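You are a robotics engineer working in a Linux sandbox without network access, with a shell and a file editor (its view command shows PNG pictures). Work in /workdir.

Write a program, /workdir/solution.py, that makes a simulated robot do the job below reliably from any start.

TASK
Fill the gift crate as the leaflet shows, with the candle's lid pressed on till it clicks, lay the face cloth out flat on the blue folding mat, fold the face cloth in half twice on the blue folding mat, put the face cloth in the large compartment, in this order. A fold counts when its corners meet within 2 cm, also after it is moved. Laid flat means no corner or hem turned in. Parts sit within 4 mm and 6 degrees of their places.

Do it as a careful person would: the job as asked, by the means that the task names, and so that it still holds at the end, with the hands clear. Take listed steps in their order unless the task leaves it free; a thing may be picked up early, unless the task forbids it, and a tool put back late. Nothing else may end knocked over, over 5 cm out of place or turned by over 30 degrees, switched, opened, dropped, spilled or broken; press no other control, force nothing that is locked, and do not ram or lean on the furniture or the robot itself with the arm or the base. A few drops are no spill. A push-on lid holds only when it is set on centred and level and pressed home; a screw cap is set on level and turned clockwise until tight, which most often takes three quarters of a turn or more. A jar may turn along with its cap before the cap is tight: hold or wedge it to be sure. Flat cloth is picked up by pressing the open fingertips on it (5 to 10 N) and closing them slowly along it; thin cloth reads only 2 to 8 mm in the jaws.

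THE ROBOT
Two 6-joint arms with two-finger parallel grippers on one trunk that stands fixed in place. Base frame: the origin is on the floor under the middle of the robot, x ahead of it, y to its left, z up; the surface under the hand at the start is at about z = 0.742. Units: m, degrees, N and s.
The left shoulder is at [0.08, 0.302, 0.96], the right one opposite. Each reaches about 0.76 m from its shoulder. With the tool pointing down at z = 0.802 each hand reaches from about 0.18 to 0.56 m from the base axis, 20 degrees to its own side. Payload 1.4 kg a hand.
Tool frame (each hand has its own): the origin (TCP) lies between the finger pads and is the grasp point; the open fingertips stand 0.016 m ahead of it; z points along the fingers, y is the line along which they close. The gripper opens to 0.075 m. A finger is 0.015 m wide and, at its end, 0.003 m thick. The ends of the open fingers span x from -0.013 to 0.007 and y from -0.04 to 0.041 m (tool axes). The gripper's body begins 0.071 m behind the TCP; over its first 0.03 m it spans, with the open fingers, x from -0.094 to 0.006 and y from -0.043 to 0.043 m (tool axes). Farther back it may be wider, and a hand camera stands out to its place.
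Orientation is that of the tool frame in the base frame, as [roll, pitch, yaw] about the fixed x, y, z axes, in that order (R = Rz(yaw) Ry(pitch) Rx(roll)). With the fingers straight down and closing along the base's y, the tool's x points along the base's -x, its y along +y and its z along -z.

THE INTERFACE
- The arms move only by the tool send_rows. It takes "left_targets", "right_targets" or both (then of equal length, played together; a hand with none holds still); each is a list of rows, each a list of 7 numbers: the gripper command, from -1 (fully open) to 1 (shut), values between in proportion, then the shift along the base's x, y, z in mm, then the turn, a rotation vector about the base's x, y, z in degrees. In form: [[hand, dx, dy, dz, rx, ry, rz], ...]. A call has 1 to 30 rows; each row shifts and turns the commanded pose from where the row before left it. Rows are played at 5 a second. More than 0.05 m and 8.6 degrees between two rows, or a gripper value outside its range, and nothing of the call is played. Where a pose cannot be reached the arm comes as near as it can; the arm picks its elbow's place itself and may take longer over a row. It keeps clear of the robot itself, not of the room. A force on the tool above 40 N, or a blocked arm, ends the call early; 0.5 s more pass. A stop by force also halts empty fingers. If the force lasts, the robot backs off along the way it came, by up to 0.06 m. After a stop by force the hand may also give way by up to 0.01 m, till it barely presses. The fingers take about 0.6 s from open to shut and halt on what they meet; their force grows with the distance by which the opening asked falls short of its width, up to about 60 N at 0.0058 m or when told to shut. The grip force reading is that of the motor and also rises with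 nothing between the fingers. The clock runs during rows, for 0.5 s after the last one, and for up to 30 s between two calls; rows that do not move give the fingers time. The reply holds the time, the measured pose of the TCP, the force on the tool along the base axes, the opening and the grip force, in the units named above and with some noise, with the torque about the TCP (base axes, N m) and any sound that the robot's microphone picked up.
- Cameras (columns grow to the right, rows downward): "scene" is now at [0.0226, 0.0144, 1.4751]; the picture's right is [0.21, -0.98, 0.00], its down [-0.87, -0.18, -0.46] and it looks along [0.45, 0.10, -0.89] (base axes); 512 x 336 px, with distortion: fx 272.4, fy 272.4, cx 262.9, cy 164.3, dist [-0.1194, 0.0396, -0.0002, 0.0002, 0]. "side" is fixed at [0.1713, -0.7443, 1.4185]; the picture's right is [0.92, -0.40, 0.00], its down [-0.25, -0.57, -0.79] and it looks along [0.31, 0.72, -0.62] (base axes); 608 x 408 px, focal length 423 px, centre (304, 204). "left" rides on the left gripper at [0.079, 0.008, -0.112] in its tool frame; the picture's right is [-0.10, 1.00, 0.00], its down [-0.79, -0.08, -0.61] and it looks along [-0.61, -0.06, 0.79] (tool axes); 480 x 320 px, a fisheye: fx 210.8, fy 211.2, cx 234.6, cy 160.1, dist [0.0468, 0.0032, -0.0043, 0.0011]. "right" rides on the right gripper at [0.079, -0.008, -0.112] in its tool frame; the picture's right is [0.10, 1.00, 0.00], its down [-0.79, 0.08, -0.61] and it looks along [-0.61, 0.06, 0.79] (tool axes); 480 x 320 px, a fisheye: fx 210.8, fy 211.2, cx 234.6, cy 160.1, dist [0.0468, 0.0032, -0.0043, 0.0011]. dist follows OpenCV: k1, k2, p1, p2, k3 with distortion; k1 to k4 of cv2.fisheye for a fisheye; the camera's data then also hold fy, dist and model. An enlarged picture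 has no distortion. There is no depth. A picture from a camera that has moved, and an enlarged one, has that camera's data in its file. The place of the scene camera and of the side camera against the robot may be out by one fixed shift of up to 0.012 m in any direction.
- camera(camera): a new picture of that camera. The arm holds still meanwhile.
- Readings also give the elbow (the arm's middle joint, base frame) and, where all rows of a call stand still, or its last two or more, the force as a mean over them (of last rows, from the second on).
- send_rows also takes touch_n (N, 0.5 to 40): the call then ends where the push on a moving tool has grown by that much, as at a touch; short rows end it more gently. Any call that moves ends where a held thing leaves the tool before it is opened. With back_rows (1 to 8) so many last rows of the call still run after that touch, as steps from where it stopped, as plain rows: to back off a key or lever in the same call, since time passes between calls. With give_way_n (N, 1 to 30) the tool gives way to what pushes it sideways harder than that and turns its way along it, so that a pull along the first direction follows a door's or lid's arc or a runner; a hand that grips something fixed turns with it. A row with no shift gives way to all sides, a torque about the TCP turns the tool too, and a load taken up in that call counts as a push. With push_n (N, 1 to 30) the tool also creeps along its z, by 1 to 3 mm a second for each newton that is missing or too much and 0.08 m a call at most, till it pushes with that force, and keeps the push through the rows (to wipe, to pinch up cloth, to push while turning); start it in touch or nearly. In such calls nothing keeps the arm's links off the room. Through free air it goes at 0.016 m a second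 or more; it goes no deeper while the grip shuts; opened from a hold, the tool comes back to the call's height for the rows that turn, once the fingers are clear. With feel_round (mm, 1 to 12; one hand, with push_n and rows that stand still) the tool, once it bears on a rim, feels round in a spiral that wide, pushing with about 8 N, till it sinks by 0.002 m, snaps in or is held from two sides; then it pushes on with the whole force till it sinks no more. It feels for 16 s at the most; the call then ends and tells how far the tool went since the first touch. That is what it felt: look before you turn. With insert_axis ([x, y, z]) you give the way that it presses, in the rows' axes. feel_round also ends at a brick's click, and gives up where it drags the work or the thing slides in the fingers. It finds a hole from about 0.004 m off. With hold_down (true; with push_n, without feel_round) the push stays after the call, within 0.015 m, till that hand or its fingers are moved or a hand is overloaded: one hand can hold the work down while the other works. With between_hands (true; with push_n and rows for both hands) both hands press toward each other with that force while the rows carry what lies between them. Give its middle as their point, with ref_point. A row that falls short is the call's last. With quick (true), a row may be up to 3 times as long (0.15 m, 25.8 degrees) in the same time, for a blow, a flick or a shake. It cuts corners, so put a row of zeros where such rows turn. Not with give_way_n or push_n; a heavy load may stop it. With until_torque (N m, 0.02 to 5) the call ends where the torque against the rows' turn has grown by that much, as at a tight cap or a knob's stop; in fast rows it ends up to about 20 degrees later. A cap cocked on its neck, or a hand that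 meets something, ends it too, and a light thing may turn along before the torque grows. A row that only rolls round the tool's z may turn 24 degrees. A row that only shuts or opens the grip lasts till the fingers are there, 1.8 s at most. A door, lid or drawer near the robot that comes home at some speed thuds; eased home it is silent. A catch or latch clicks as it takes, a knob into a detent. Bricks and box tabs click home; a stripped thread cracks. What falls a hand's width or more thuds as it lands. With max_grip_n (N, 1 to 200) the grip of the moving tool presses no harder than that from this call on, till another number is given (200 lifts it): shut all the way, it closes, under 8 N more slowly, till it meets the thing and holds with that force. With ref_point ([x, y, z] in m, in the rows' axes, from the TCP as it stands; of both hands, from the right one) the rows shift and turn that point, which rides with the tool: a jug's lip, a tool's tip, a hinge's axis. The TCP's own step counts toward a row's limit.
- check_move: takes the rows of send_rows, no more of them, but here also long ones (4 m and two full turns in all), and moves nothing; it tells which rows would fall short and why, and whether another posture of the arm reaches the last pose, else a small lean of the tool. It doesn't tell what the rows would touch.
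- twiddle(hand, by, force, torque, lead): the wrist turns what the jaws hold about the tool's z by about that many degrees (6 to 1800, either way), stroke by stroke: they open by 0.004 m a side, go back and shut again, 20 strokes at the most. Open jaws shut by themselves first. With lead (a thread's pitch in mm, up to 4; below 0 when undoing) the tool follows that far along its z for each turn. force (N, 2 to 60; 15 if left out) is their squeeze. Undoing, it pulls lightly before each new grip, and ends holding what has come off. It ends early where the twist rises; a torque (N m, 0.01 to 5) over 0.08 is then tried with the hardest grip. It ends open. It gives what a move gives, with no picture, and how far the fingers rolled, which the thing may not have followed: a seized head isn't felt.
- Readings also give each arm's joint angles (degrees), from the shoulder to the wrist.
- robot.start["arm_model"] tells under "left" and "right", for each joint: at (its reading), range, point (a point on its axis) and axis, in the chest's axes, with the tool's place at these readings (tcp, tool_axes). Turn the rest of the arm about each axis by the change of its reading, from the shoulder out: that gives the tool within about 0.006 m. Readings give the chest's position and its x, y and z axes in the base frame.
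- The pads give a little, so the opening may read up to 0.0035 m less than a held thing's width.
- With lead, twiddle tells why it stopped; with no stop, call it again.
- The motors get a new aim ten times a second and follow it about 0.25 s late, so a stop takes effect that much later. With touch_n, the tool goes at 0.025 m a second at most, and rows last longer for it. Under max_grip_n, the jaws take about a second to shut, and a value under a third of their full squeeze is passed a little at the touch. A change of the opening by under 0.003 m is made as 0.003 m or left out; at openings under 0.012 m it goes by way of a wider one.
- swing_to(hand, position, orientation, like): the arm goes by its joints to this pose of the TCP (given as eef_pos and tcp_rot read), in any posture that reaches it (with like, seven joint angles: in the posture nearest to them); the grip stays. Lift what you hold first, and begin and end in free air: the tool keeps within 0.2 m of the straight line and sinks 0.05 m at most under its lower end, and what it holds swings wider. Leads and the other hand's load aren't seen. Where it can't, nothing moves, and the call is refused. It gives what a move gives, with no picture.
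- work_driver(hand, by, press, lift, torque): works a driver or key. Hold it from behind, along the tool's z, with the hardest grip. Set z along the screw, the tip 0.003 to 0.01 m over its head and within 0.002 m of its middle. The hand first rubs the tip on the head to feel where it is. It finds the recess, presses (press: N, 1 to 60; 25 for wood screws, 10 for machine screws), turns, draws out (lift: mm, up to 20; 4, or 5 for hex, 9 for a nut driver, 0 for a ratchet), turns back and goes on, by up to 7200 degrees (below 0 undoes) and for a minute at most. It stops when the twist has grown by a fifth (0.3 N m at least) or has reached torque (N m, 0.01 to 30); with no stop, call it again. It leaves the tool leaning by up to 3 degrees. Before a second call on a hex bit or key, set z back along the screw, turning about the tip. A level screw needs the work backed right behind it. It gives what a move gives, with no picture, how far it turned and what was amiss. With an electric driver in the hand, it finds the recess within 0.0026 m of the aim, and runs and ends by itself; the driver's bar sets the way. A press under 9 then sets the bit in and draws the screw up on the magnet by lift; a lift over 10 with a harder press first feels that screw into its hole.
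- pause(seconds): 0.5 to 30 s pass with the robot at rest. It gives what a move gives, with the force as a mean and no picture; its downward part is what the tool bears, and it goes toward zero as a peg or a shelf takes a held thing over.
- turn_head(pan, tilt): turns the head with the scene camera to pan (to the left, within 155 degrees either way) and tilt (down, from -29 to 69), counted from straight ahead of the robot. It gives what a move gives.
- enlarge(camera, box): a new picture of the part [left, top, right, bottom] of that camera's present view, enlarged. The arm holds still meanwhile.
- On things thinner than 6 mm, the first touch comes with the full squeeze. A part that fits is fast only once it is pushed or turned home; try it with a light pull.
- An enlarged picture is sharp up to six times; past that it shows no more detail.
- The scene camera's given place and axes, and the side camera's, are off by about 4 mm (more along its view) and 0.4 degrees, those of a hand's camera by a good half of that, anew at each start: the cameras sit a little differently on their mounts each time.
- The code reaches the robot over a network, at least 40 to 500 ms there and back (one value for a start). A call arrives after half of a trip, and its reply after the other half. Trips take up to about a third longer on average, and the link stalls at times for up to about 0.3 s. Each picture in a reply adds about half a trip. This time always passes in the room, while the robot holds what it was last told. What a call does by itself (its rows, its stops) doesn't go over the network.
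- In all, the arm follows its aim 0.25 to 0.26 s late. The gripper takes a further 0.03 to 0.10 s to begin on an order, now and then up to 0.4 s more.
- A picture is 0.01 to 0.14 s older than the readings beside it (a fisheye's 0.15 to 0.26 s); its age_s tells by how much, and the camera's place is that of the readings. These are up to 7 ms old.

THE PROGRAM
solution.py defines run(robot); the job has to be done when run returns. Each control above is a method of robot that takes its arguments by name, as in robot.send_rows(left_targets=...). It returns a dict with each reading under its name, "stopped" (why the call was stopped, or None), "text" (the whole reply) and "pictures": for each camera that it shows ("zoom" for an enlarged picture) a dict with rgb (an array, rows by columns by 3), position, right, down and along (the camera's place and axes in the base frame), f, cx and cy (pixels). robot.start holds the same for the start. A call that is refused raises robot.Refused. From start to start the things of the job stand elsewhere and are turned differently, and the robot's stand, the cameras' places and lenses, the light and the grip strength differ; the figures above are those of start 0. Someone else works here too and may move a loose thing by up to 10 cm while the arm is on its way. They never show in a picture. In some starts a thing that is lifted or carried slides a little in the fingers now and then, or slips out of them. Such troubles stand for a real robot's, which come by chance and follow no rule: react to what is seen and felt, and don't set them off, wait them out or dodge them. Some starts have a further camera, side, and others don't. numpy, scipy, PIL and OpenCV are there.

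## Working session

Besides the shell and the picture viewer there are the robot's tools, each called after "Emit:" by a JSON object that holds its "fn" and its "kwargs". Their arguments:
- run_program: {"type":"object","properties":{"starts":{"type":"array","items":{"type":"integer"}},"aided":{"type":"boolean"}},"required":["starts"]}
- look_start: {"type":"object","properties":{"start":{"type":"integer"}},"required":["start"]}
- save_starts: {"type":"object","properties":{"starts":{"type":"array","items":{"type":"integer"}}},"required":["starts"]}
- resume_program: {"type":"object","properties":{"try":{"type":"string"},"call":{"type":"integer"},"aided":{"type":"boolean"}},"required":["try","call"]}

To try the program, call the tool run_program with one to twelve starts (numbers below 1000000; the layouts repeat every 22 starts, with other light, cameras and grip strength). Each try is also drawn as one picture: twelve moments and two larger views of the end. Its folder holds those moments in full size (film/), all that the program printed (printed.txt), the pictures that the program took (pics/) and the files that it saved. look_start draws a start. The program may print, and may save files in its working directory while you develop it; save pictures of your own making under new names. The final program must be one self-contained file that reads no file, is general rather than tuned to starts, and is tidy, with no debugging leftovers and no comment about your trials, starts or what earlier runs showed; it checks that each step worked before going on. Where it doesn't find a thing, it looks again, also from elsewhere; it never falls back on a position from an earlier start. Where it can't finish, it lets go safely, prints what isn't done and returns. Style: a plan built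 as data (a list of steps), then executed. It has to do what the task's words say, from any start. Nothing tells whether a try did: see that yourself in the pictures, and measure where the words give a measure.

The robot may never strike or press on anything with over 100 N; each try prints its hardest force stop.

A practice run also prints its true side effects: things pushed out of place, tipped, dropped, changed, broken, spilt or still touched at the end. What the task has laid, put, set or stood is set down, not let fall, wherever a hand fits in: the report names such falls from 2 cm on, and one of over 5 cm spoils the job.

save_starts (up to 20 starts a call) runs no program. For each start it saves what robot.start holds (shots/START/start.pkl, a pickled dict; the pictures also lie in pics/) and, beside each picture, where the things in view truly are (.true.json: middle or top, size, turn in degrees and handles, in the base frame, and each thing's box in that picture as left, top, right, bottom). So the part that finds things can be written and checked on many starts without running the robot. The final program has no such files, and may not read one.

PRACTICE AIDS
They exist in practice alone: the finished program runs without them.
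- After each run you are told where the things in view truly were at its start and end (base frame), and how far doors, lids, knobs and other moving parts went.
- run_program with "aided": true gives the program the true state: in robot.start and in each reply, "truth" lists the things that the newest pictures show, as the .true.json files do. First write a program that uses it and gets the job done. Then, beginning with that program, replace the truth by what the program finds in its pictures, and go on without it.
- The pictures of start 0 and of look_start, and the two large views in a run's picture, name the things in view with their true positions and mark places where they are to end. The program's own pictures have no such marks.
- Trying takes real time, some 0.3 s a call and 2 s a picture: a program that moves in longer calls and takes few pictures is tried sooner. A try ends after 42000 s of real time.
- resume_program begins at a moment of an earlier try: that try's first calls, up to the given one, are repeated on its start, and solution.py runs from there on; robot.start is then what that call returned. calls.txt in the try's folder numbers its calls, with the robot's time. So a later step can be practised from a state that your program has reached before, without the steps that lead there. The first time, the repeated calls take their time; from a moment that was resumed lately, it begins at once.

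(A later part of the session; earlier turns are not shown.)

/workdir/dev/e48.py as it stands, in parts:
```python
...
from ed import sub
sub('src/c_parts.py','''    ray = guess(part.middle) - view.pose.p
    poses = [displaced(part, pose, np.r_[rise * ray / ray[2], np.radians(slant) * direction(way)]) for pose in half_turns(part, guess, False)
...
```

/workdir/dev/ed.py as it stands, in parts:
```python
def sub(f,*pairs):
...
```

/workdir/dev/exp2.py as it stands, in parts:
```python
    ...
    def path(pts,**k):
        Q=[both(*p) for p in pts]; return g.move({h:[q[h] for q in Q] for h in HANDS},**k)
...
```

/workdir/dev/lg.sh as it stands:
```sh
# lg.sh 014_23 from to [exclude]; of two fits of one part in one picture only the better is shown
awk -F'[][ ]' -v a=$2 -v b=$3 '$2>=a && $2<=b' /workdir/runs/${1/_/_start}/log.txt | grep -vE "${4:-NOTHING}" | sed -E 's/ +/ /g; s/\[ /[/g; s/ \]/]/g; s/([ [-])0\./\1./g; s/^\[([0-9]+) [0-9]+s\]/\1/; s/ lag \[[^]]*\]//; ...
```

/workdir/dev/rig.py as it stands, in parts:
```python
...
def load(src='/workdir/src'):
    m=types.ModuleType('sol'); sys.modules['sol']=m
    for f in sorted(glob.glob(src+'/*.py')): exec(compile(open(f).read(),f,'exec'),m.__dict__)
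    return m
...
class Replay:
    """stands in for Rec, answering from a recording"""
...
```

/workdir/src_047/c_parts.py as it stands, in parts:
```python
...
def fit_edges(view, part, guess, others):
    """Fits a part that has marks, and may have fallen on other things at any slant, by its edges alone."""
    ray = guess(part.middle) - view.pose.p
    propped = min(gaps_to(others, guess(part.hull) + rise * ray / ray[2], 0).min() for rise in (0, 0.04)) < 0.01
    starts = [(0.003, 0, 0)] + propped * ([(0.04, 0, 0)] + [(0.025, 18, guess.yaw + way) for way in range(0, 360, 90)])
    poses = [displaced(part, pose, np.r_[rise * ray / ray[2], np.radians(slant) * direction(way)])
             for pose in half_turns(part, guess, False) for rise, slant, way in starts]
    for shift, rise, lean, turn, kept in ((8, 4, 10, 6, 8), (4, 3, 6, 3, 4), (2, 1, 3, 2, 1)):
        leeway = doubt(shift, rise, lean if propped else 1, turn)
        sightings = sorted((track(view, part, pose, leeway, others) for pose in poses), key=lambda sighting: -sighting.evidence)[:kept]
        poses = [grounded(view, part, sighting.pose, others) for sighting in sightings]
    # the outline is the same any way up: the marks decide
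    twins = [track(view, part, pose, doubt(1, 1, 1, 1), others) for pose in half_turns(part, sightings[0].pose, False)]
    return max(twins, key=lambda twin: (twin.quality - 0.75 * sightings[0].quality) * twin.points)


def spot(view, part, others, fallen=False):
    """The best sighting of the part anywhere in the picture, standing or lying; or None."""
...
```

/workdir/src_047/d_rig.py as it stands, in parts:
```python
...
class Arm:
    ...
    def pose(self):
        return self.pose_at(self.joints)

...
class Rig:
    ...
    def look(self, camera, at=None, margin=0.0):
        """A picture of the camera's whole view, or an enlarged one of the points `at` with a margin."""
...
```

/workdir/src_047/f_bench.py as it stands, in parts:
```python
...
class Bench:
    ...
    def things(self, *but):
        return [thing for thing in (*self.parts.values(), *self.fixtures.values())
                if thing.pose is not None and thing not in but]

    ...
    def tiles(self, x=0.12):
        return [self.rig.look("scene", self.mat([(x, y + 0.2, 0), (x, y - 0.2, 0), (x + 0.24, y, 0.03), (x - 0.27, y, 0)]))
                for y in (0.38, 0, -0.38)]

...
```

Emit:
{"fn": "run_program", "kwargs": {"starts": [617,618,619,622,623,625,626,629,630,632,635,637], "aided": true}}

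```text
start 617: the program ran to its end; ended at 252 s after 181 calls; force stops 0; side effects: none; picture: runs/047_start617/film.png
truly, at the start (base frame, m): crate divider middle [0.518, -0.563, 0.771], turned -19.0 degrees; cork insert middle [0.735, -0.475, 0.753], turned -21.0 degrees; shower gel bottle middle [0.674, 0.194, 0.781], turned 164.0 degrees; lotion bottle middle [0.609, 0.199, 0.781], turned 159.0 degrees; lip balm stick middle [0.59, 0.278, 0.774], turned 96.0 degrees; bath salts jar middle [0.764, 0.165, 0.771], turned 20.0 degrees; travel candle middle [0.686, -0.052, 0.762], turned -70.0 degrees; candle lid middle [0.553, 0.367, 0.746], turned -74.0 degrees; face cloth middle [0.386, 0.28, 0.762], its own corners [[0.428, 0.344, 0.748], [0.336, 0.302, 0.743], [0.338, 0.146, 0.743], [0.487, 0.314, 0.745]], 33% lying open; blue folding mat top [0.48, -0.085, 0.742], turned -90.0 degrees; large compartment top [0.445, -0.38, 0.745], turned -90.0 degrees; gift crate middle [0.48, -0.38, 0.763], turned -90.0 degrees
truly, at the end (base frame, m): crate divider middle [0.545, -0.38, 0.772], turned -90.0 degrees; cork insert middle [0.408, -0.061, 0.755], turned 1.0 degrees; shower gel bottle middle [0.674, 0.194, 0.781], turned 164.0 degrees; lotion bottle middle [0.609, 0.199, 0.781], turned 159.0 degrees; lip balm stick middle [0.59, 0.278, 0.774], turned 96.0 degrees; bath salts jar middle [0.764, 0.165, 0.771], turned 20.0 degrees; travel candle middle [0.686, -0.052, 0.762], turned -70.0 degrees; candle lid middle [0.553, 0.367, 0.746], turned -74.0 degrees; face cloth middle [0.386, 0.28, 0.762], its own corners [[0.428, 0.344, 0.748], [0.336, 0.302, 0.743], [0.338, 0.146, 0.743], [0.487, 0.314, 0.745]], 33% lying open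; blue folding mat top [0.48, -0.085, 0.742], turned -90.0 degrees; large compartment top [0.445, -0.38, 0.745], turned -90.0 degrees; gift crate middle [0.48, -0.38, 0.763], turned -90.0 degrees; divider holder middle [0.518, -0.563, 0.748], turned -19.0 degrees; yellow ribbon spool middle [0.386, 0.845, 0.77], turned -90.0 degrees; purple ribbon spool middle [0.438, 0.845, 0.77], turned -90.0 degrees

start 618: the program ran to its end; ended at 332 s after 269 calls; force stops 0; side effects: none; picture: runs/047_start618/film.png
truly, at the start (base frame, m): crate divider middle [0.449, -0.425, 0.771], turned 16.0 degrees; cork insert middle [0.763, -0.239, 0.753], turned -32.0 degrees; shower gel bottle middle [0.683, 0.18, 0.781], turned -94.0 degrees; lotion bottle middle [0.539, 0.352, 0.781], turned -173.0 degrees; lip balm stick middle [0.556, 0.415, 0.774], turned 67.0 degrees; bath salts jar middle [0.701, 0.359, 0.771], turned -90.0 degrees; travel candle middle [0.635, 0.474, 0.762], turned -21.0 degrees; candle lid middle [0.501, 0.478, 0.746], turned -23.0 degrees; face cloth middle [0.382, 0.375, 0.761], its own corners [[0.411, 0.445, 0.748], [0.327, 0.389, 0.743], [0.354, 0.234, 0.745], [0.475, 0.428, 0.744]], 33% lying open; blue folding mat top [0.48, 0.065, 0.742], turned -90.0 degrees; large compartment top [0.445, -0.23, 0.745], turned -90.0 degrees; gift crate middle [0.48, -0.23, 0.763], turned -90.0 degrees
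truly, at the end (base frame, m): crate divider middle [0.545, -0.228, 0.772], turned -90.0 degrees; cork insert middle [0.585, -0.228, 0.759], turned -89.0 degrees; shower gel bottle middle [0.614, 0.191, 0.783], turned -93.0 degrees; lotion bottle middle [0.585, -0.188, 0.799], turned 98.0 degrees; lip balm stick middle [0.585, -0.219, 0.792], turned 0.0 degrees; bath salts jar middle [0.701, 0.359, 0.771], turned -90.0 degrees; travel candle middle [0.635, 0.474, 0.762], turned -21.0 degrees; candle lid middle [0.501, 0.478, 0.746], turned -23.0 degrees; face cloth middle [0.382, 0.375, 0.761], its own corners [[0.411, 0.445, 0.748], [0.327, 0.389, 0.743], [0.354, 0.234, 0.745], [0.475, 0.428, 0.744]], 33% lying open; blue folding mat top [0.48, 0.065, 0.742], turned -90.0 degrees; large compartment top [0.445, -0.229, 0.745], turned -90.0 degrees; divider holder middle [0.449, -0.426, 0.748], turned 16.0 degrees; gift crate middle [0.48, -0.228, 0.763], turned -90.0 degrees

start 619: the program ran to its end; ended at 219 s after 184 calls; force stops 0; side effects: none; picture: runs/047_start619/film.png
truly, at the start (base frame, m): crate divider middle [0.36, -0.335, 0.771], turned 7.0 degrees; cork insert middle [0.632, -0.236, 0.753], turned -86.0 degrees; shower gel bottle middle [0.53, 0.546, 0.781], turned -115.0 degrees; lotion bottle middle [0.652, 0.186, 0.781], turned -167.0 degrees; lip balm stick middle [0.662, 0.047, 0.774], turned 157.0 degrees; bath salts jar middle [0.465, 0.551, 0.771], turned 179.0 degrees; travel candle middle [0.49, 0.371, 0.762], turned -37.0 degrees; candle lid middle [0.644, 0.48, 0.746], turned -135.0 degrees; face cloth middle [0.331, 0.354, 0.763], its own corners [[0.355, 0.427, 0.743], [0.283, 0.362, 0.743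], [0.308, 0.214, 0.745], [0.428, 0.409, 0.745]], 33% lying open; blue folding mat top [0.43, 0.115, 0.742], turned -90.0 degrees; large compartment top [0.395, -0.18, 0.745], turned -90.0 degrees; divider holder middle [0.36, -0.335, 0.748], turned 7.0 degrees; gift crate middle [0.43, -0.18, 0.763], turned -90.0 degrees
truly, at the end (base frame, m): crate divider middle [0.498, -0.183, 0.772], turned 89.0 degrees; cork insert middle [0.377, 0.036, 0.755], turned -39.0 degrees; shower gel bottle middle [0.53, 0.546, 0.781], turned -115.0 degrees; lotion bottle middle [0.652, 0.186, 0.781], turned -167.0 degrees; lip balm stick middle [0.662, 0.047, 0.774], turned 157.0 degrees; bath salts jar middle [0.465, 0.551, 0.771], turned 179.0 degrees; travel candle middle [0.49, 0.371, 0.762], turned -37.0 degrees; candle lid middle [0.644, 0.48, 0.746], turned -135.0 degrees; face cloth middle [0.331, 0.354, 0.763], its own corners [[0.355, 0.427, 0.743], [0.283, 0.362, 0.743], [0.308, 0.214, 0.745], [0.428, 0.409, 0.745]], 33% lying open; blue folding mat top [0.43, 0.115, 0.742], turned -90.0 degrees; large compartment top [0.398, -0.181, 0.745], turned -91.0 degrees; divider holder middle [0.36, -0.336, 0.748], turned 7.0 degrees; gift crate middle [0.433, -0.181, 0.763], turned -91.0 degrees

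start 622: the program ran to its end; ended at 258 s after 145 calls; force stops 0; side effects: none; picture: runs/047_start622/film.png
truly, at the start (base frame, m): crate divider middle [0.491, -0.414, 0.771], turned -17.0 degrees; cork insert middle [0.766, -0.209, 0.753], turned -171.0 degrees; shower gel bottle middle [0.643, 0.303, 0.781], turned -177.0 degrees; lotion bottle middle [0.716, 0.438, 0.781], turned -16.0 degrees; lip balm stick middle [0.533, 0.373, 0.774], turned -174.0 degrees; bath salts jar middle [0.697, 0.184, 0.771], turned -45.0 degrees; travel candle middle [0.556, 0.29, 0.762], turned -104.0 degrees; candle lid middle [0.702, 0.284, 0.746], turned -54.0 degrees; face cloth middle [0.365, 0.35, 0.763], its own corners [[0.411, 0.401, 0.743], [0.32, 0.369, 0.743], [0.309, 0.222, 0.743], [0.469, 0.378, 0.744]], 31% lying open; blue folding mat top [0.48, 0.065, 0.742], turned -90.0 degrees; large compartment top [0.445, -0.23, 0.745], turned -90.0 degrees; gift crate middle [0.48, -0.23, 0.763], turned -90.0 degrees
truly, at the end (base frame, m): crate divider middle [0.545, -0.23, 0.772], turned 90.0 degrees; cork insert middle [0.584, -0.232, 0.759], turned -91.0 degrees; shower gel bottle middle [0.643, 0.303, 0.781], turned -177.0 degrees; lotion bottle middle [0.711, 0.412, 0.754], turned 70.0 degrees; lip balm stick middle [0.585, -0.223, 0.792], turned 96.0 degrees; bath salts jar middle [0.697, 0.184, 0.771], turned -45.0 degrees; travel candle middle [0.556, 0.29, 0.762], turned -104.0 degrees; candle lid middle [0.702, 0.284, 0.746], turned -54.0 degrees; face cloth middle [0.365, 0.35, 0.763], its own corners [[0.411, 0.401, 0.743], [0.32, 0.369, 0.743], [0.309, 0.222, 0.743], [0.469, 0.378, 0.744]], 31% lying open; blue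 folding mat top [0.48, 0.065, 0.742], turned -90.0 degrees; large compartment top [0.445, -0.23, 0.745], turned -90.0 degrees; divider holder middle [0.491, -0.414, 0.748], turned -17.0 degrees; gift crate middle [0.48, -0.23, 0.763], turned -90.0 degrees

start 623: the program ran to its end; ended at 286 s after 176 calls; force stops 0; side effects: none; picture: runs/047_start623/film.png
truly, at the start (base frame, m): crate divider middle [0.467, -0.516, 0.771], turned 16.0 degrees; cork insert middle [0.721, -0.439, 0.753], turned -53.0 degrees; shower gel bottle middle [0.657, 0.296, 0.781], turned 41.0 degrees; lotion bottle middle [0.585, 0.409, 0.781], turned 53.0 degrees; lip balm stick middle [0.567, 0.256, 0.774], turned -76.0 degrees; bath salts jar middle [0.603, 0.209, 0.771], turned 86.0 degrees; travel candle middle [0.696, 0.026, 0.762], turned -3.0 degrees; candle lid middle [0.526, 0.198, 0.746], turned 0.0 degrees; face cloth middle [0.367, 0.273, 0.762], its own corners [[0.399, 0.346, 0.743], [0.318, 0.29, 0.743], [0.327, 0.138, 0.743], [0.47, 0.311, 0.744]], 33% lying open; blue folding mat top [0.48, -0.035, 0.742], turned -90.0 degrees; large compartment top [0.445, -0.33, 0.745], turned -90.0 degrees; gift crate middle [0.48, -0.33, 0.763], turned -90.0 degrees
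truly, at the end (base frame, m): crate divider middle [0.545, -0.328, 0.772], turned -90.0 degrees; cork insert middle [0.584, -0.329, 0.759], turned -90.0 degrees; shower gel bottle middle [0.655, 0.33, 0.754], turned -122.0 degrees; lotion bottle middle [0.585, -0.29, 0.799], turned -37.0 degrees; lip balm stick middle [0.585, -0.32, 0.792], turned -146.0 degrees; bath salts jar middle [0.603, 0.209, 0.771], turned 86.0 degrees; travel candle middle [0.696, 0.026, 0.762], turned -3.0 degrees; candle lid middle [0.526, 0.198, 0.746], turned 0.0 degrees; face cloth middle [0.367, 0.273, 0.762], its own corners [[0.399, 0.346, 0.743], [0.318, 0.29, 0.743], [0.327, 0.138, 0.743], [0.47, 0.311, 0.744]], 33% lying open; blue folding mat top [0.48, -0.035, 0.742], turned -90.0 degrees; large compartment top [0.445, -0.329, 0.745], turned -90.0 degrees; divider holder middle [0.468, -0.518, 0.748], turned 16.0 degrees; gift crate middle [0.48, -0.329, 0.763], turned -90.0 degrees

start 625: the program ran to its end; ended at 223 s after 156 calls; force stops 0; side effects: none; picture: runs/047_start625/film.png
truly, at the start (base frame, m): crate divider middle [0.441, -0.428, 0.771], turned 5.0 degrees; cork insert middle [0.747, -0.381, 0.753], turned -156.0 degrees; shower gel bottle middle [0.566, 0.204, 0.781], turned -168.0 degrees; lotion bottle middle [0.656, 0.24, 0.781], turned 2.0 degrees; lip balm stick middle [0.513, 0.265, 0.774], turned 69.0 degrees; bath salts jar middle [0.589, 0.319, 0.771], turned -40.0 degrees; travel candle middle [0.424, 0.47, 0.762], turned 136.0 degrees; candle lid middle [0.688, 0.123, 0.746], turned -75.0 degrees; face cloth middle [0.386, 0.272, 0.761], its own corners [[0.414, 0.344, 0.748], [0.332, 0.286, 0.743],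 [0.359, 0.132, 0.745], [0.481, 0.324, 0.745]], 34% lying open; blue folding mat top [0.48, 0.015, 0.742], turned -90.0 degrees; large compartment top [0.445, -0.28, 0.745], turned -90.0 degrees; gift crate middle [0.48, -0.28, 0.763], turned -90.0 degrees
truly, at the end (base frame, m): crate divider middle [0.545, -0.282, 0.772], turned 90.0 degrees; cork insert middle [0.585, -0.283, 0.759], turned -90.0 degrees; shower gel bottle middle [0.566, 0.204, 0.781], turned -168.0 degrees; lotion bottle middle [0.601, 0.242, 0.754], turned 72.0 degrees; lip balm stick middle [0.586, -0.274, 0.792], turned -11.0 degrees; bath salts jar middle [0.589, 0.319, 0.771], turned -40.0 degrees; travel candle middle [0.424, 0.47, 0.762], turned 136.0 degrees; candle lid middle [0.688, 0.123, 0.746], turned -75.0 degrees; face cloth middle [0.386, 0.272, 0.761], its own corners [[0.414, 0.344, 0.748], [0.332, 0.286, 0.743], [0.359, 0.132, 0.745], [0.481, 0.324, 0.745]], 34% lying open; blue folding mat top [0.48, 0.015, 0.742], turned -90.0 degrees; large compartment top [0.445, -0.281, 0.745], turned -90.0 degrees; divider holder middle [0.441, -0.43, 0.748], turned 6.0 degrees; gift crate middle [0.48, -0.281, 0.763], turned -90.0 degrees

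start 626: the program ran to its end; ended at 173 s after 125 calls; force stops 0; side effects: none; picture: runs/047_start626/film.png
truly, at the start (base frame, m): crate divider middle [0.47, -0.513, 0.771], turned -11.0 degrees; cork insert middle [0.757, -0.342, 0.753], turned -124.0 degrees; shower gel bottle middle [0.688, 0.084, 0.781], turned -81.0 degrees; lotion bottle middle [0.603, 0.291, 0.781], turned 101.0 degrees; lip balm stick middle [0.694, -0.013, 0.774], turned 128.0 degrees; bath salts jar middle [0.577, 0.389, 0.771], turned 108.0 degrees; travel candle middle [0.544, 0.177, 0.762], turned -53.0 degrees; candle lid middle [0.662, 0.281, 0.746], turned 7.0 degrees; face cloth middle [0.364, 0.276, 0.763], its own corners [[0.399, 0.346, 0.743], [0.321, 0.289, 0.743], [0.329, 0.142, 0.743], [0.469, 0.309, 0.745]], 32% lying open; blue folding mat top [0.48, -0.035, 0.742], turned -90.0 degrees; large compartment top [0.445, -0.33, 0.745], turned -90.0 degrees; gift crate middle [0.48, -0.33, 0.763], turned -90.0 degrees
truly, at the end (base frame, m): crate divider middle [0.545, -0.329, 0.772], turned -90.0 degrees; cork insert middle [0.582, -0.33, 0.759], turned -90.0 degrees; shower gel bottle middle [0.688, 0.084, 0.781], turned -81.0 degrees; lotion bottle middle [0.603, 0.291, 0.781], turned 101.0 degrees; lip balm stick middle [0.639, -0.034, 0.751], turned 112.0 degrees; bath salts jar middle [0.577, 0.389, 0.771], turned 108.0 degrees; travel candle middle [0.544, 0.177, 0.762], turned -53.0 degrees; candle lid middle [0.662, 0.281, 0.746], turned 7.0 degrees; face cloth middle [0.364, 0.276, 0.763], its own corners [[0.399, 0.346, 0.743], [0.321, 0.289, 0.743], [0.329, 0.142, 0.743], [0.469, 0.309, 0.745]], 32% lying open;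 blue folding mat top [0.48, -0.035, 0.742], turned -90.0 degrees; large compartment top [0.445, -0.33, 0.745], turned -90.0 degrees; divider holder middle [0.47, -0.512, 0.748], turned -10.0 degrees; gift crate middle [0.48, -0.33, 0.763], turned -90.0 degrees

start 629: the program ran to its end; ended at 245 s after 147 calls; force stops 0; side effects: none; picture: runs/047_start629/film.png
truly, at the start (base frame, m): crate divider middle [0.524, -0.565, 0.771], turned -5.0 degrees; cork insert middle [0.786, -0.465, 0.753], turned -167.0 degrees; shower gel bottle middle [0.522, 0.387, 0.781], turned -131.0 degrees; lotion bottle middle [0.713, 0.278, 0.781], turned 52.0 degrees; lip balm stick middle [0.703, 0.21, 0.774], turned 68.0 degrees; bath salts jar middle [0.656, 0.131, 0.771], turned -142.0 degrees; travel candle middle [0.592, 0.277, 0.762], turned -68.0 degrees; candle lid middle [0.719, -0.077, 0.746], turned -7.0 degrees; face cloth middle [0.48, 0.156, 0.761], its own corners [[0.507, 0.229, 0.747], [0.427, 0.169, 0.743], [0.452, 0.016, 0.745], [0.577, 0.206, 0.747]], 34% lying open; blue folding mat top [0.53, -0.085, 0.742], turned -90.0 degrees; large compartment top [0.495, -0.38, 0.745], turned -90.0 degrees; gift crate middle [0.53, -0.38, 0.763], turned -90.0 degrees
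truly, at the end (base frame, m): crate divider middle [0.533, -0.399, 0.772], turned 83.0 degrees; cork insert middle [0.572, -0.402, 0.759], turned -96.0 degrees; shower gel bottle middle [0.522, 0.387, 0.781], turned -131.0 degrees; lotion bottle middle [0.713, 0.278, 0.781], turned 52.0 degrees; lip balm stick middle [0.667, 0.2, 0.749], turned 93.0 degrees; bath salts jar middle [0.656, 0.131, 0.771], turned -142.0 degrees; travel candle middle [0.592, 0.277, 0.762], turned -68.0 degrees; candle lid middle [0.719, -0.077, 0.746], turned -7.0 degrees; face cloth middle [0.48, 0.156, 0.761], its own corners [[0.507, 0.229, 0.747], [0.427, 0.169, 0.743], [0.454, 0.018, 0.745], [0.577, 0.206, 0.747]], 34% lying open; blue folding mat top [0.53, -0.085, 0.742], turned -90.0 degrees; large compartment top [0.433, -0.387, 0.745], turned -97.0 degrees; gift crate middle [0.468, -0.391, 0.763], turned -97.0 degrees; divider holder middle [0.524, -0.566, 0.748], turned -4.0 degrees

start 630: the program ran to its end; ended at 170 s after 164 calls; force stops 0; side effects: none; picture: runs/047_start630/film.png
truly, at the start (base frame, m): crate divider middle [0.392, -0.524, 0.771], turned 2.0 degrees; cork insert middle [0.672, -0.359, 0.753], turned -127.0 degrees; shower gel bottle middle [0.507, 0.294, 0.781], turned 132.0 degrees; lotion bottle middle [0.398, 0.392, 0.781], turned 53.0 degrees; lip balm stick middle [0.633, 0.007, 0.774], turned 132.0 degrees; bath salts jar middle [0.485, 0.393, 0.771], turned 82.0 degrees; travel candle middle [0.631, 0.369, 0.762], turned -114.0 degrees; candle lid middle [0.639, 0.213, 0.746], turned 31.0 degrees; face cloth middle [0.338, 0.249, 0.76], its own corners [[0.361, 0.32, 0.743], [0.282, 0.263, 0.743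], [0.314, 0.106, 0.745], [0.436, 0.311, 0.744]], 36% lying open; blue folding mat top [0.43, -0.035, 0.742], turned -90.0 degrees; large compartment top [0.395, -0.33, 0.745], turned -90.0 degrees; gift crate middle [0.43, -0.33, 0.763], turned -90.0 degrees
truly, at the end (base frame, m): crate divider middle [0.495, -0.329, 0.772], turned -90.0 degrees; cork insert middle [0.637, -0.402, 0.753], turned -127.0 degrees; shower gel bottle middle [0.507, 0.294, 0.781], turned 132.0 degrees; lotion bottle middle [0.398, 0.392, 0.781], turned 53.0 degrees; lip balm stick middle [0.633, 0.007, 0.774], turned 132.0 degrees; bath salts jar middle [0.485, 0.393, 0.771], turned 82.0 degrees; travel candle middle [0.631, 0.369, 0.762], turned -114.0 degrees; candle lid middle [0.639, 0.213, 0.746], turned 31.0 degrees; face cloth middle [0.338, 0.249, 0.76], its own corners [[0.361, 0.32, 0.743], [0.282, 0.263, 0.743], [0.314, 0.106, 0.745], [0.436, 0.311, 0.744]], 36% lying open; blue folding mat top [0.43, -0.035, 0.742], turned -90.0 degrees; large compartment top [0.395, -0.33, 0.745], turned -90.0 degrees; divider holder middle [0.393, -0.523, 0.748], turned 3.0 degrees; gift crate middle [0.43, -0.329, 0.763], turned -90.0 degrees

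start 632: the program ran to its end; ended at 225 s after 155 calls; force stops 0; side effects: none; picture: runs/047_start632/film.png
truly, at the start (base frame, m): crate divider middle [0.441, -0.536, 0.771], turned 16.0 degrees; cork insert middle [0.72, -0.48, 0.753], turned 91.0 degrees; shower gel bottle middle [0.628, 0.219, 0.781], turned 54.0 degrees; lotion bottle middle [0.685, 0.044, 0.781], turned 51.0 degrees; lip balm stick middle [0.568, 0.139, 0.774], turned 83.0 degrees; bath salts jar middle [0.55, 0.219, 0.771], turned 166.0 degrees; travel candle middle [0.668, 0.104, 0.762], turned -144.0 degrees; candle lid middle [0.722, 0.223, 0.746], turned 1.0 degrees; face cloth middle [0.352, 0.164, 0.761], its own corners [[0.389, 0.231, 0.747], [0.3, 0.182, 0.743], [0.311, 0.024, 0.744], [0.451, 0.208, 0.744]], 33% lying open; blue folding mat top [0.48, -0.085, 0.742], turned -90.0 degrees; large compartment top [0.445, -0.38, 0.745], turned -90.0 degrees; gift crate middle [0.48, -0.38, 0.763], turned -90.0 degrees
truly, at the end (base frame, m): crate divider middle [0.524, -0.379, 0.772], turned -90.0 degrees; cork insert middle [0.56, -0.379, 0.759], turned -90.0 degrees; shower gel bottle middle [0.628, 0.219, 0.781], turned 54.0 degrees; lotion bottle middle [0.682, 0.043, 0.754], turned 40.0 degrees; lip balm stick middle [0.56, -0.371, 0.792], turned 3.0 degrees; bath salts jar middle [0.55, 0.219, 0.771], turned 166.0 degrees; travel candle middle [0.668, 0.104, 0.762], turned -144.0 degrees; candle lid middle [0.722, 0.223, 0.746], turned 1.0 degrees; face cloth middle [0.352, 0.164, 0.761], its own corners [[0.389, 0.231, 0.747], [0.3, 0.182, 0.743], [0.311, 0.024, 0.744], [0.451, 0.208, 0.744]], 33% lying open; blue folding mat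 top [0.48, -0.085, 0.742], turned -90.0 degrees; large compartment top [0.424, -0.38, 0.745], turned -90.0 degrees; divider holder middle [0.441, -0.538, 0.748], turned 17.0 degrees; gift crate middle [0.459, -0.38, 0.763], turned -90.0 degrees

start 635: the program ran to its end; ended at 169 s after 112 calls; force stops 0; side effects: none; picture: runs/047_start635/film.png
truly, at the start (base frame, m): crate divider middle [0.456, -0.486, 0.771], turned -16.0 degrees; cork insert middle [0.679, -0.195, 0.753], turned 92.0 degrees; shower gel bottle middle [0.435, 0.373, 0.781], turned 166.0 degrees; lotion bottle middle [0.525, 0.217, 0.781], turned -53.0 degrees; lip balm stick middle [0.693, 0.071, 0.774], turned 62.0 degrees; bath salts jar middle [0.588, 0.201, 0.771], turned 71.0 degrees; travel candle middle [0.684, 0.227, 0.762], turned 90.0 degrees; candle lid middle [0.783, 0.232, 0.746], turned 122.0 degrees; face cloth middle [0.372, 0.24, 0.761], its own corners [[0.408, 0.311, 0.743], [0.322, 0.257, 0.743], [0.328, 0.104, 0.745], [0.475, 0.279, 0.745]], 34% lying open; blue folding mat top [0.48, -0.035, 0.742], turned -90.0 degrees; large compartment top [0.445, -0.33, 0.745], turned -90.0 degrees; gift crate middle [0.48, -0.33, 0.763], turned -90.0 degrees
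truly, at the end (base frame, m): crate divider middle [0.545, -0.329, 0.772], turned -90.0 degrees; cork insert middle [0.583, -0.329, 0.759], turned -90.0 degrees; shower gel bottle middle [0.435, 0.373, 0.781], turned 166.0 degrees; lotion bottle middle [0.525, 0.217, 0.781], turned -53.0 degrees; lip balm stick middle [0.679, 0.087, 0.749], turned 91.0 degrees; bath salts jar middle [0.588, 0.201, 0.771], turned 71.0 degrees; travel candle middle [0.684, 0.227, 0.762], turned 90.0 degrees; candle lid middle [0.783, 0.232, 0.746], turned 122.0 degrees; face cloth middle [0.372, 0.24, 0.761], its own corners [[0.408, 0.311, 0.743], [0.322, 0.257, 0.743], [0.328, 0.104, 0.745], [0.475, 0.279, 0.745]], 34% lying open; blue folding mat top [0.48, -0.035, 0.742], turned -90.0 degrees; large compartment top [0.445, -0.329, 0.745], turned -90.0 degrees; divider holder middle [0.456, -0.486, 0.748], turned -16.0 degrees; gift crate middle [0.48, -0.329, 0.763], turned -90.0 degrees

start 637: the program ran to its end; ended at 362 s after 224 calls; force stops 0; side effects: none; picture: runs/047_start637/film.png
truly, at the start (base frame, m): crate divider middle [0.474, -0.491, 0.771], turned -22.0 degrees; cork insert middle [0.755, -0.397, 0.753], turned -78.0 degrees; shower gel bottle middle [0.549, 0.341, 0.781], turned 152.0 degrees; lotion bottle middle [0.511, 0.183, 0.781], turned 102.0 degrees; lip balm stick middle [0.535, 0.277, 0.774], turned 120.0 degrees; bath salts jar middle [0.662, -0.02, 0.772], turned 156.0 degrees; travel candle middle [0.612, 0.417, 0.762], turned -137.0 degrees; candle lid middle [0.625, 0.207, 0.746], turned -61.0 degrees; face cloth middle [0.368, 0.223, 0.762], its own corners [[0.378, 0.301, 0.748], [0.313, 0.224,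 0.743], [0.368, 0.081, 0.745], [0.445, 0.296, 0.744]], 33% lying open; blue folding mat top [0.48, -0.035, 0.742], turned -90.0 degrees; large compartment top [0.445, -0.33, 0.745], turned -90.0 degrees; gift crate middle [0.48, -0.33, 0.763], turned -90.0 degrees
truly, at the end (base frame, m): crate divider middle [0.545, -0.329, 0.772], turned -90.0 degrees; cork insert middle [0.585, -0.33, 0.759], turned -90.0 degrees; shower gel bottle middle [0.586, -0.256, 0.799], turned 63.0 degrees; lotion bottle middle [0.586, -0.29, 0.799], turned 32.0 degrees; lip balm stick middle [0.586, -0.32, 0.792], turned 31.0 degrees; bath salts jar middle [0.599, -0.048, 0.773], turned 156.0 degrees; travel candle middle [0.586, -0.399, 0.78], turned 122.0 degrees; candle lid middle [0.625, 0.207, 0.746], turned -61.0 degrees; face cloth middle [0.368, 0.223, 0.762], its own corners [[0.378, 0.301, 0.748], [0.313, 0.224, 0.743], [0.368, 0.081, 0.745], [0.445, 0.296, 0.744]], 33% lying open; blue folding mat top [0.48, -0.035, 0.742], turned -90.0 degrees; large compartment top [0.445, -0.33, 0.745], turned -90.0 degrees; divider holder middle [0.474, -0.491, 0.748], turned -22.0 degrees; gift crate middle [0.48, -0.33, 0.763], turned -90.0 degrees
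```

```bash
cd /workdir && for s in 617 622 630 637; do tail -n 12 runs/047_start$s/printed.txt | cut -c1-200; echo; done; bash dev/lg.sh 047_630 120 170 | cut -c1-200 | tail -50
```

```text
134 spot lotion q .81 err [.2 .1 -.2] lean .0/0
134 spot lip balm q .78 err [.7  -.1] lean .0/0
134 spot lip balm q .79 err [.7 - -.1] lean .0/0
134 spot bath salts q .77 err [.3 .5 -.3] lean .0/0
134 spot candle q .88 err [ .6 -.3] lean .0/0
134 spot lid q .95 err [-.4 .3 .4] lean .0/0
134 spot lid q .94 err [-.4 .2 .4] lean .0/0
134 FIND insert
135 insert q .31 [.9 4.7 -.6] .1° err [36.7 47.7 -1] yaw .2 lean .0/0
136 insert q .34 [-3.5 -9.9 ] .4° err [-107.8 62.8 4.7] yaw 36.7 lean .0/0
142 spot insert q .88 err [.6 .4 -.3] yaw .2 lean .0/0
142 spot insert q .56 err [-9.6 8.5 12.4] yaw .1 lean 90.0/0
143 PRINT Could not lay the cork insert behind the divider: can't multiply sequence by non-int of type 'numpy.bool'
143 FREE_HANDS
144 CHECKPOINT 144
144 PACK insert
144 PICK insert right hd -37 tilt 35 -> hd 30 tilt 35 tip [46.4 2.7 16] w .011 final False
145 travel r [.634 -.395 .799] m 17.3 o .0241
146 insert q .35 [-3.7 -3.2 -.3] .6° err [32.1 39.9 -.6] yaw .6 lean .4/0
147 insert q .15 [-6.5 1.3 -3.6] .5° err [4.8 58.3 24.5] yaw .5 lean .1/0
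147 insert q .22 [-1.3 .2 -6.1] 1.1° err [16.1 53.6 14.9] yaw 1.1 lean .2/0
147 insert q .22 [-6.5 3.2 .4] .8° err [17.1 53.2 14.2] yaw .9 lean .1/0
147 insert q .35 [6.5 1 -6.7] .7° err [36.2 47.5 .1] yaw .7 lean .2/0
147 insert q .35 [-4.3 -3.7 -.3] .6° err [31.5 39.4 -.6] yaw .6 lean .3/0
147 insert q .33 [-7.1 2.3 6] .6° err [34.8 42 -1.5] yaw .5 lean .5/0
147 insert q .17 [-1.1 -.3 -.7] .4° err [46.9 35.9 -15.3] yaw .5 lean .0/0
147 insert q .18 [6 2 .4] .7° err [60.1 34.7 -21.3] yaw .8 lean .1/0
147 insert q .19 [4.9  2.1] .6° err [65.2 29.2 -26.7] yaw .7 lean .1/0
147 insert q .18 [6.1 .7 3.3] .4° err [72.4 26.4 -32.6] yaw .5 lean .0/0
147 PRINT insert: the insert is no longer where it was
147 FREE_HANDS
149 FIND crate
151 crate q .94 [ - -] .0° err [.6 -.6 -1.3] yaw .1 lean .0/0
154 spot shower gel q .81 err [.5 .4 -.2] lean .0/0
154 spot lotion q .81 err [.2 .1 -.2] lean .0/0
154 spot lip balm q .79 err [.7 - -.1] lean .0/0
154 spot lip balm q .79 err [.7 - -.1] lean .0/0
154 spot bath salts q .77 err [.3 .4 -.3] lean .0/0
154 spot candle q .89 err [ .5 -.3] lean .0/0
154 spot lid q .95 err [-.4 .3 .4] lean .0/0
154 spot lid q .94 err [-.4 .2 .4] lean .0/0
154 FIND insert
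155 insert q .31 [.7 4.4 -.6] .2° err [36.5 47.5 -1] yaw .2 lean .0/0
156 insert q .38 [-4 9.2 .6] .3° err [-108.2 81.8 5.3] yaw 36.9 lean .0/0
162 spot insert q .88 err [.6 .4 -.3] yaw .3 lean .0/0
162 spot insert q .55 err [-9.6 8.5 12.4] yaw .1 lean 90.0/0
163 PRINT Could not lay the cork insert behind the divider: can't multiply sequence by non-int of type 'numpy.bool'
163 FREE_HANDS
164 PRINT Not done: lay the cork insert behind the divider; find the gifts again; stand the lip balm in its hole; stand the lotion
164 END wall 227 cpu 39
```

```bash
cd /workdir && cat > dev/e49.py <<'E'
import sys; sys.path.insert(0,'dev')
from ed import sub
sub('src/c_parts.py','''    starts = [(0.003, 0, 0)] + propped * ([(0.04, 0, 0)] + [(0.025, 18, guess.yaw + way) for way in range(0, 360, 90)])
''','''    starts = [(0.003, 0, 0), (0.04, 0, 0)] + [(0.025, 18, guess.yaw + way) for way in range(0, 360, 90)]
''','''for rise, slant, way in starts]''','''for rise, slant, way in (starts if propped else starts[:1])]''')
E
python3 dev/e49.py; cat dev/pics.py; ls runs/047_start630/ runs/047_start630/pics | head -20; cat dev/instr.py
```

```text
"""a Bench rebuilt from the pictures of a run without calls.pkl"""
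from job import *
import json
def pic(d,n):
    f=glob.glob('/workdir/runs/%s/pics/%03d_*.png'%(d,n))[0] if isinstance(n,int) else '/workdir/runs/%s/pics/%s.png'%(d,n)
    return {**json.load(open(f[:-3]+'json')),'rgb':cv2.imread(f)[...,::-1].copy()}
class Stub:
    Refused=RuntimeError
    def __init__(s,d): s.d=d; s.q=[3,4]; s.start=pickle.load(open('/workdir/shots/%d/start.pkl'%(int(d.split('start')[1])%22),'rb'))
    def __getattr__(s,name):
        def f(**k):
            if name in('camera','enlarge'): p=pic(s.d,s.q.pop(0)); return {'pictures':{'zoom':p,k['camera']:p}}
            return {'stopped':None,'text':''}
        return f
def bench_of(d):
    r=Stub(d); b=Bench(r); b.find_mat(); return b,r
runs/047_start630/:
calls.pkl
calls.txt
film
film.png
lags.txt
log.txt
outlines.pkl
pics
printed.txt
solution.py
state_104.pkl
state_124.pkl
state_144.pkl
state_23.pkl
state_44.pkl
state_64.pkl
state_84.pkl
tracks.pkl

"""dev logging by monkeypatching"""
from rig import *
NAMES={'crate':'gift crate','divider':'crate divider','insert':'cork insert','shower gel':'shower gel bottle','lotion':'lotion bottle','lip balm':'lip balm stick','bath salts':'bath salts jar','candle':'travel candle','lid':'candle lid'}
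def instrument(S,rec,ctx):
    log=rec.log; S.print=lambda *a:log('PRINT',*a); tf=open('tracks.pkl','wb')
    mm=lambda v:(np.asarray(v)*1000).round(1)
    def verr(part,pose):
        t=rec.truth.get(NAMES[part.name]); b=ctx.get('bench')
        if t is None or b is None: return ''
        off=np.array(rec.truth['blue folding mat']['top']); p=b.mat.local(pose(part.middle))+off
        y='' if part.round else ' yaw %.1f'%S.wrap(pose.yaw-b.mat.yaw-t['yaw']-90*(part.name=='crate'),180)
        return 'err %s%s lean %.1f/%s'%(mm(p-t['centre']),y,pose.lean,t['tilt'])
    tr=S.track
    def track(view,part,guess,unc,others=()):
        s=tr(view,part,guess,unc,others)
        if not ctx.get('quiet'):
            log('   track',part.name,'q %.2f'%s.quality,'moved',mm(s.pose(part.middle)-guess(part.middle)),'%.1f°'%guess.angle_to(s.pose),verr(part,s.pose))
            pickle.dump(dict(n=getattr(view,'n',None),cam=getattr(view,'cam',None),gains=getattr(view,'g',1),view=(view.pose.p,view.pose.R),part=part.name,guess=(guess.p,guess.R),unc=unc,pose=(s.pose.p,s.pose.R),q=s.quality,others={o.name:(o.pose.p,o.pose.R) for o in others if o.pose is not None}),tf); tf.flush()
        return s
    S.track=track
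    sp=S.spot
    def spot(view,part,others,upright=False):
        ctx['quiet']=1; s=sp(view,part,others,upright); ctx['quiet']=0
        if s and s.quality>.4: log('   spot',part.name,'q %.2f'%s.quality,verr(part,s.pose))
        return s
    S.spot=spot
    fp=S.fit_patch
    def fit_patch(view,part,*a):
        ctx['quiet']=1; s=fp(view,part,*a); ctx['quiet']=0; log('   patch q %.2f'%s.quality,verr(part,s.pose)); return s
    S.fit_patch=fit_patch
    def safe(hook,*a,**k):
        try: hook and hook(*a,**k)
        except Exception as e: log('HOOKERR',repr(e))
    def wrapm(cls,name,pre=None,post=None):
        f=getattr(cls,name)
        def g(self,*a,**k):
            safe(pre,self,*a,**k)
            r=f(self,*a,**k)
            safe(post,r,self,*a,**k)
            return r
        setattr(cls,name,g)
    def tag(v,self,camera,*a,**k): v.n=rec.n; v.cam=camera; v.g=self.gains[camera]
    wrapm(S.Rig,'look',post=tag)
    def st(r,self,arm,pose,*a,**k):
        pose=pose[-1] if isinstance(pose,list) else pose
        log('   guide',arm.hand[0],'z %.4f off'%pose.p[2],mm(arm.pose.p-pose.p),np.degrees(S.rotvec(arm.pose.R@pose.R.T)).round(1),'F',arm.force.round(),'o',arm.opening)
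    wrapm(S.Rig,'guide',post=st)
    wrapm(S.Rig,'grip',post=lambda r,self,w,*a,**k:log('   grip',{h:(round(float(x),4),self.arms[h].opening,self.reply.get(h+'_grasp_force')) for h,x in w.items()}))
    def lag(r,self,t,*a,**k):
        for h in t: a=self.arms[h]; log('   travel',h[0],t[h].p.round(3),'m %.1f'%a.margin(t[h]),'lag',np.degrees(a.chain.inverse(a.command)[0]-a.chain.inverse(a.reading)[0]).round(2),'o',a.opening)
    wrapm(S.Bench,'travel',post=lag)
    def att(T): return 'hd %.0f tilt %.0f'%(S.bearing(np.cross(T.R[:,1],S.UP)),np.degrees(np.arctan2(-T.R[2,0],-T.R[2,2])))
    wrapm(S.Packer,'pick',pre=lambda self,part,c:log(' PICK',part.name,c.arm.hand,att(part.pose@c.grip),'->',att(c.place@c.grip),'tip',mm(c.hold.tool(S.TIP)),'w',c.hold.width,'final',c.final))
    for n in('seat','set_down','free_hands','let_go','press','stand_up','seize'): wrapm(S.Packer,n,pre=lambda *a,n=n,**k:log(' '+n.upper()))
    def rel(r,self,arm,place,lee,host=None,aloft=True):
        if host: o=self.goal(arm.load).inv()@arm.load.pose; log('   rel',mm(self.goal(arm.load).R@o.p),'lean %.1f'%o.lean,'' if arm.load.round else 'yaw %.1f'%S.wrap(o.yaw,180))
    wrapm(S.Packer,'sight',post=rel)
    wrapm(S.Rig,'come_to_rest',pre=lambda self,a:print(a.hand[0],*a.sense,*np.degrees(a.lag).round(3),*np.degrees(a.sense*a.friction).round(3),*mm(a.pose.p-a.aim.p),file=open('lags.txt','a')))
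    wrapm(S.Bench,'find',pre=lambda self,p,*a,**k:log(' FIND',p.name))
    wrapm(S.Packer,'pack',pre=lambda self,n:log('PACK',n),post=lambda r,self,n:log('HOME',n,mm((self.goal(self.parts[n]).inv()@self.parts[n].pose).p),{k:v for k,v in rec.truth.get(NAMES[n],{}).items() if k not in('name','size','box')}))
    ps=S.plan_slide
    def plan_slide(part,*a):
        r=ps(part,*a)
        if r: log(' SLIDE',part.name,r[0].hand,mm(part.pose.local(r[1](S.TIP))),r[1].R[:,2].round(2),mm(r[2]),'to',r[3].p.round(3),round(r[3].yaw))
        return r
    S.plan_slide=plan_slide
    return wrapm
```

```bash
cd /workdir && cat dev/rig.py | head -90; cat dev/job.py | head -60
```

```text
"""dev helpers: load src as one module, record calls, replay them"""
import os
for k in('OMP_NUM_THREADS','OPENBLAS_NUM_THREADS'): os.environ[k]='1'
import glob,sys,types,pickle,time,traceback,numpy as np,cv2
np.set_printoptions(precision=4,suppress=True,linewidth=200)
def load(src='/workdir/src'):
    m=types.ModuleType('sol'); sys.modules['sol']=m
    for f in sorted(glob.glob(src+'/*.py')): exec(compile(open(f).read(),f,'exec'),m.__dict__)
    return m
def pack(r):
    r=dict(r); r['pictures']={k:{**p,'rgb':cv2.imencode('.png',p['rgb'],[cv2.IMWRITE_PNG_COMPRESSION,1])[1]} for k,p in r['pictures'].items()}; return r
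def unpack(r):
    r=dict(r); r['pictures']={k:{**p,'rgb':cv2.imdecode(p['rgb'],1)} for k,p in r['pictures'].items()}; return r
class Rec:
    def __init__(s,robot):
        s.r=robot; s.start=robot.start; s.Refused=robot.Refused; s.n=0; s.clock=s.start.get('clock',0); s.truth={}
        s.f=open('calls.pkl','wb'); s.t=open('log.txt','w'); s.t0=time.time(); s._save('start',{},s.start)
    def _save(s,name,k,r):
        for t in r.get('truth',[]): s.truth[t['name']]=t
        pickle.dump((name,k,{**pack(r),'n':s.n}),s.f); s.f.flush()
    def log(s,*a): print(f'[{s.n} {s.clock:.0f}s]',*a,file=s.t,flush=True)
    def __getattr__(s,name):
        if name.startswith('__'): raise AttributeError(name)
        def f(**k):
            r=getattr(s.r,name)(**k); s.n+=1; s.clock=r.get('clock',s.clock); s._save(name,k,r)
            extra=[l for l in r['text'].split('\n') if not l.startswith(('left_','right_','clock','chest','head','left joints','right joints','taken','stops so far','stopped in')) and 'times; it' not in l]
            if r['stopped'] or extra: s.log('  !',name,r['stopped'],extra)
            return r
        return f
def calls(d):
    f=open(d+'/calls.pkl','rb'); o=[]
    while True:
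        try: o.append(pickle.load(f))
        except Exception: return o
def guarded(fn):
    def run(robot):
        rec=Rec(robot)
        try: fn(rec)
        except Exception: rec.log(traceback.format_exc()); print('EXC',traceback.format_exc()[-200:])
        rec.log('END wall %.0f cpu %.0f'%(time.time()-rec.t0,time.process_time()))
    return run

class Replay:
    """stands in for Rec, answering from a recording"""
    def __init__(s,d):
        s.C=calls(d); s.n=0; s.truth={}; s.start=s._get(); s.Refused=RuntimeError; s.clock=0
    def _get(s):
        r=unpack(s.C[s.n][2])
        for t in r.get('truth',[]): s.truth[t['name']]=t
        return r
    def log(s,*a): pass
    def __getattr__(s,name):
        if name.startswith('__'): raise AttributeError(name)
        def f(**k):
            s.n+=1; assert s.C[s.n][0]==name,(s.n,name,s.C[s.n][0]); return s._get()
        return f
def checkpoint(rec,g,extra,name=None):
    r=g.robot; g.robot=None
    pickle.dump((g,extra,rec.truth,rec.n),open(name or 'state_%d.pkl'%rec.n,'wb')); g.robot=r; rec.log('CHECKPOINT',rec.n)
def restore(rec):
    """finds the checkpoint whose readings match robot.start"""
    best=None
    for f in glob.glob('/workdir/runs/*/state_*.pkl'):
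        d=os.path.dirname(f); n=int(f.split('_')[-1][:-4])
        try: t=[float(l.split()[1]) for l in open(d+'/calls.txt') if l.split()[0]==str(n)][0]
        except Exception: continue
        if d.split('start')[-1]!=os.getcwd().split('start')[-1]: continue
        e=abs(t-rec.start['clock'])
        if best is None or e<best[0]: best=(e,f)
    g,extra,truth,n=pickle.load(open(best[1],'rb')); g.robot=rec; rec.n=n; rec.truth={**truth,**rec.truth}; rec.log('restored',best)
    return g,extra
from instr import *
S=load(); globals().update({k:v for k,v in S.__dict__.items() if not k.startswith('__')})
START=int(os.getcwd().split('start')[-1]) if 'start' in os.getcwd() else 0
class Quit(BaseException): pass
def save_state(rec,b,extra=None):
    r=b.rig.robot; b.rig.robot=None
    pickle.dump((b,extra,rec.truth,rec.n),open('state_%d.pkl'%rec.n,'wb')); b.rig.robot=r; rec.log('CHECKPOINT',rec.n)
def begin(rec,seconds=1e9,troubles=99):
    ctx={}; w=instrument(S,rec,ctx); t0=rec.clock; n=[0]
    def pr(*a):
        rec.log('PRINT',*a); n[0]+=1
        if n[0]>troubles: raise Quit
    S.print=pr
    def guard(*a,**k):
        if rec.clock-t0>seconds: raise Quit
    w(S.Rig,'call',pre=guard)
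    if rec.start['clock']>1:
        b,extra=restore(rec); del b.robot; b.rig.robot=rec
    else: b=S.Bench(rec)
    ctx['bench']=b; rec.wrap=w; return b
def trial(fn):
    def f(rec):
        try: fn(rec)
        except Quit: rec.log('QUIT')
    return guarded(f)
ORDER=('divider','insert','lip balm','lotion','shower gel','candle','bath salts','lid')
```

```bash
cd /workdir && cat > dev/t2.py <<'E'
from job import *
import sys
def offline(d,state,n0):
    r=Replay('/workdir/runs/'+d); b,_,truth,n=pickle.load(open('/workdir/runs/%s/state_%d.pkl'%(d,state),'rb')); b.rig.robot=r; r.n=n0; r.truth=truth
    return b,r
b,r=offline('047_start630',144,136)
views=b.tiles()+b.tiles(-.08)
p=b.parts['insert']; s=spot(views[2],p,b.things(p)) or spot(views[5],p,b.things(p))
v=b.rig.look('scene',s.pose(p.hull),.045)
f=fit_edges(v,p,s.pose,b.things(p)); print(f.quality,f.pose.p,f.pose.yaw,f.pose.lean,s.pose.p)
E
cd dev && python3 t2.py
```

```text
0.944578313253012 [ 0.6292 -0.4027  0.7396] -126.94649042027756 0.48583920357952365 [ 0.6291 -0.4026  0.7397]
```

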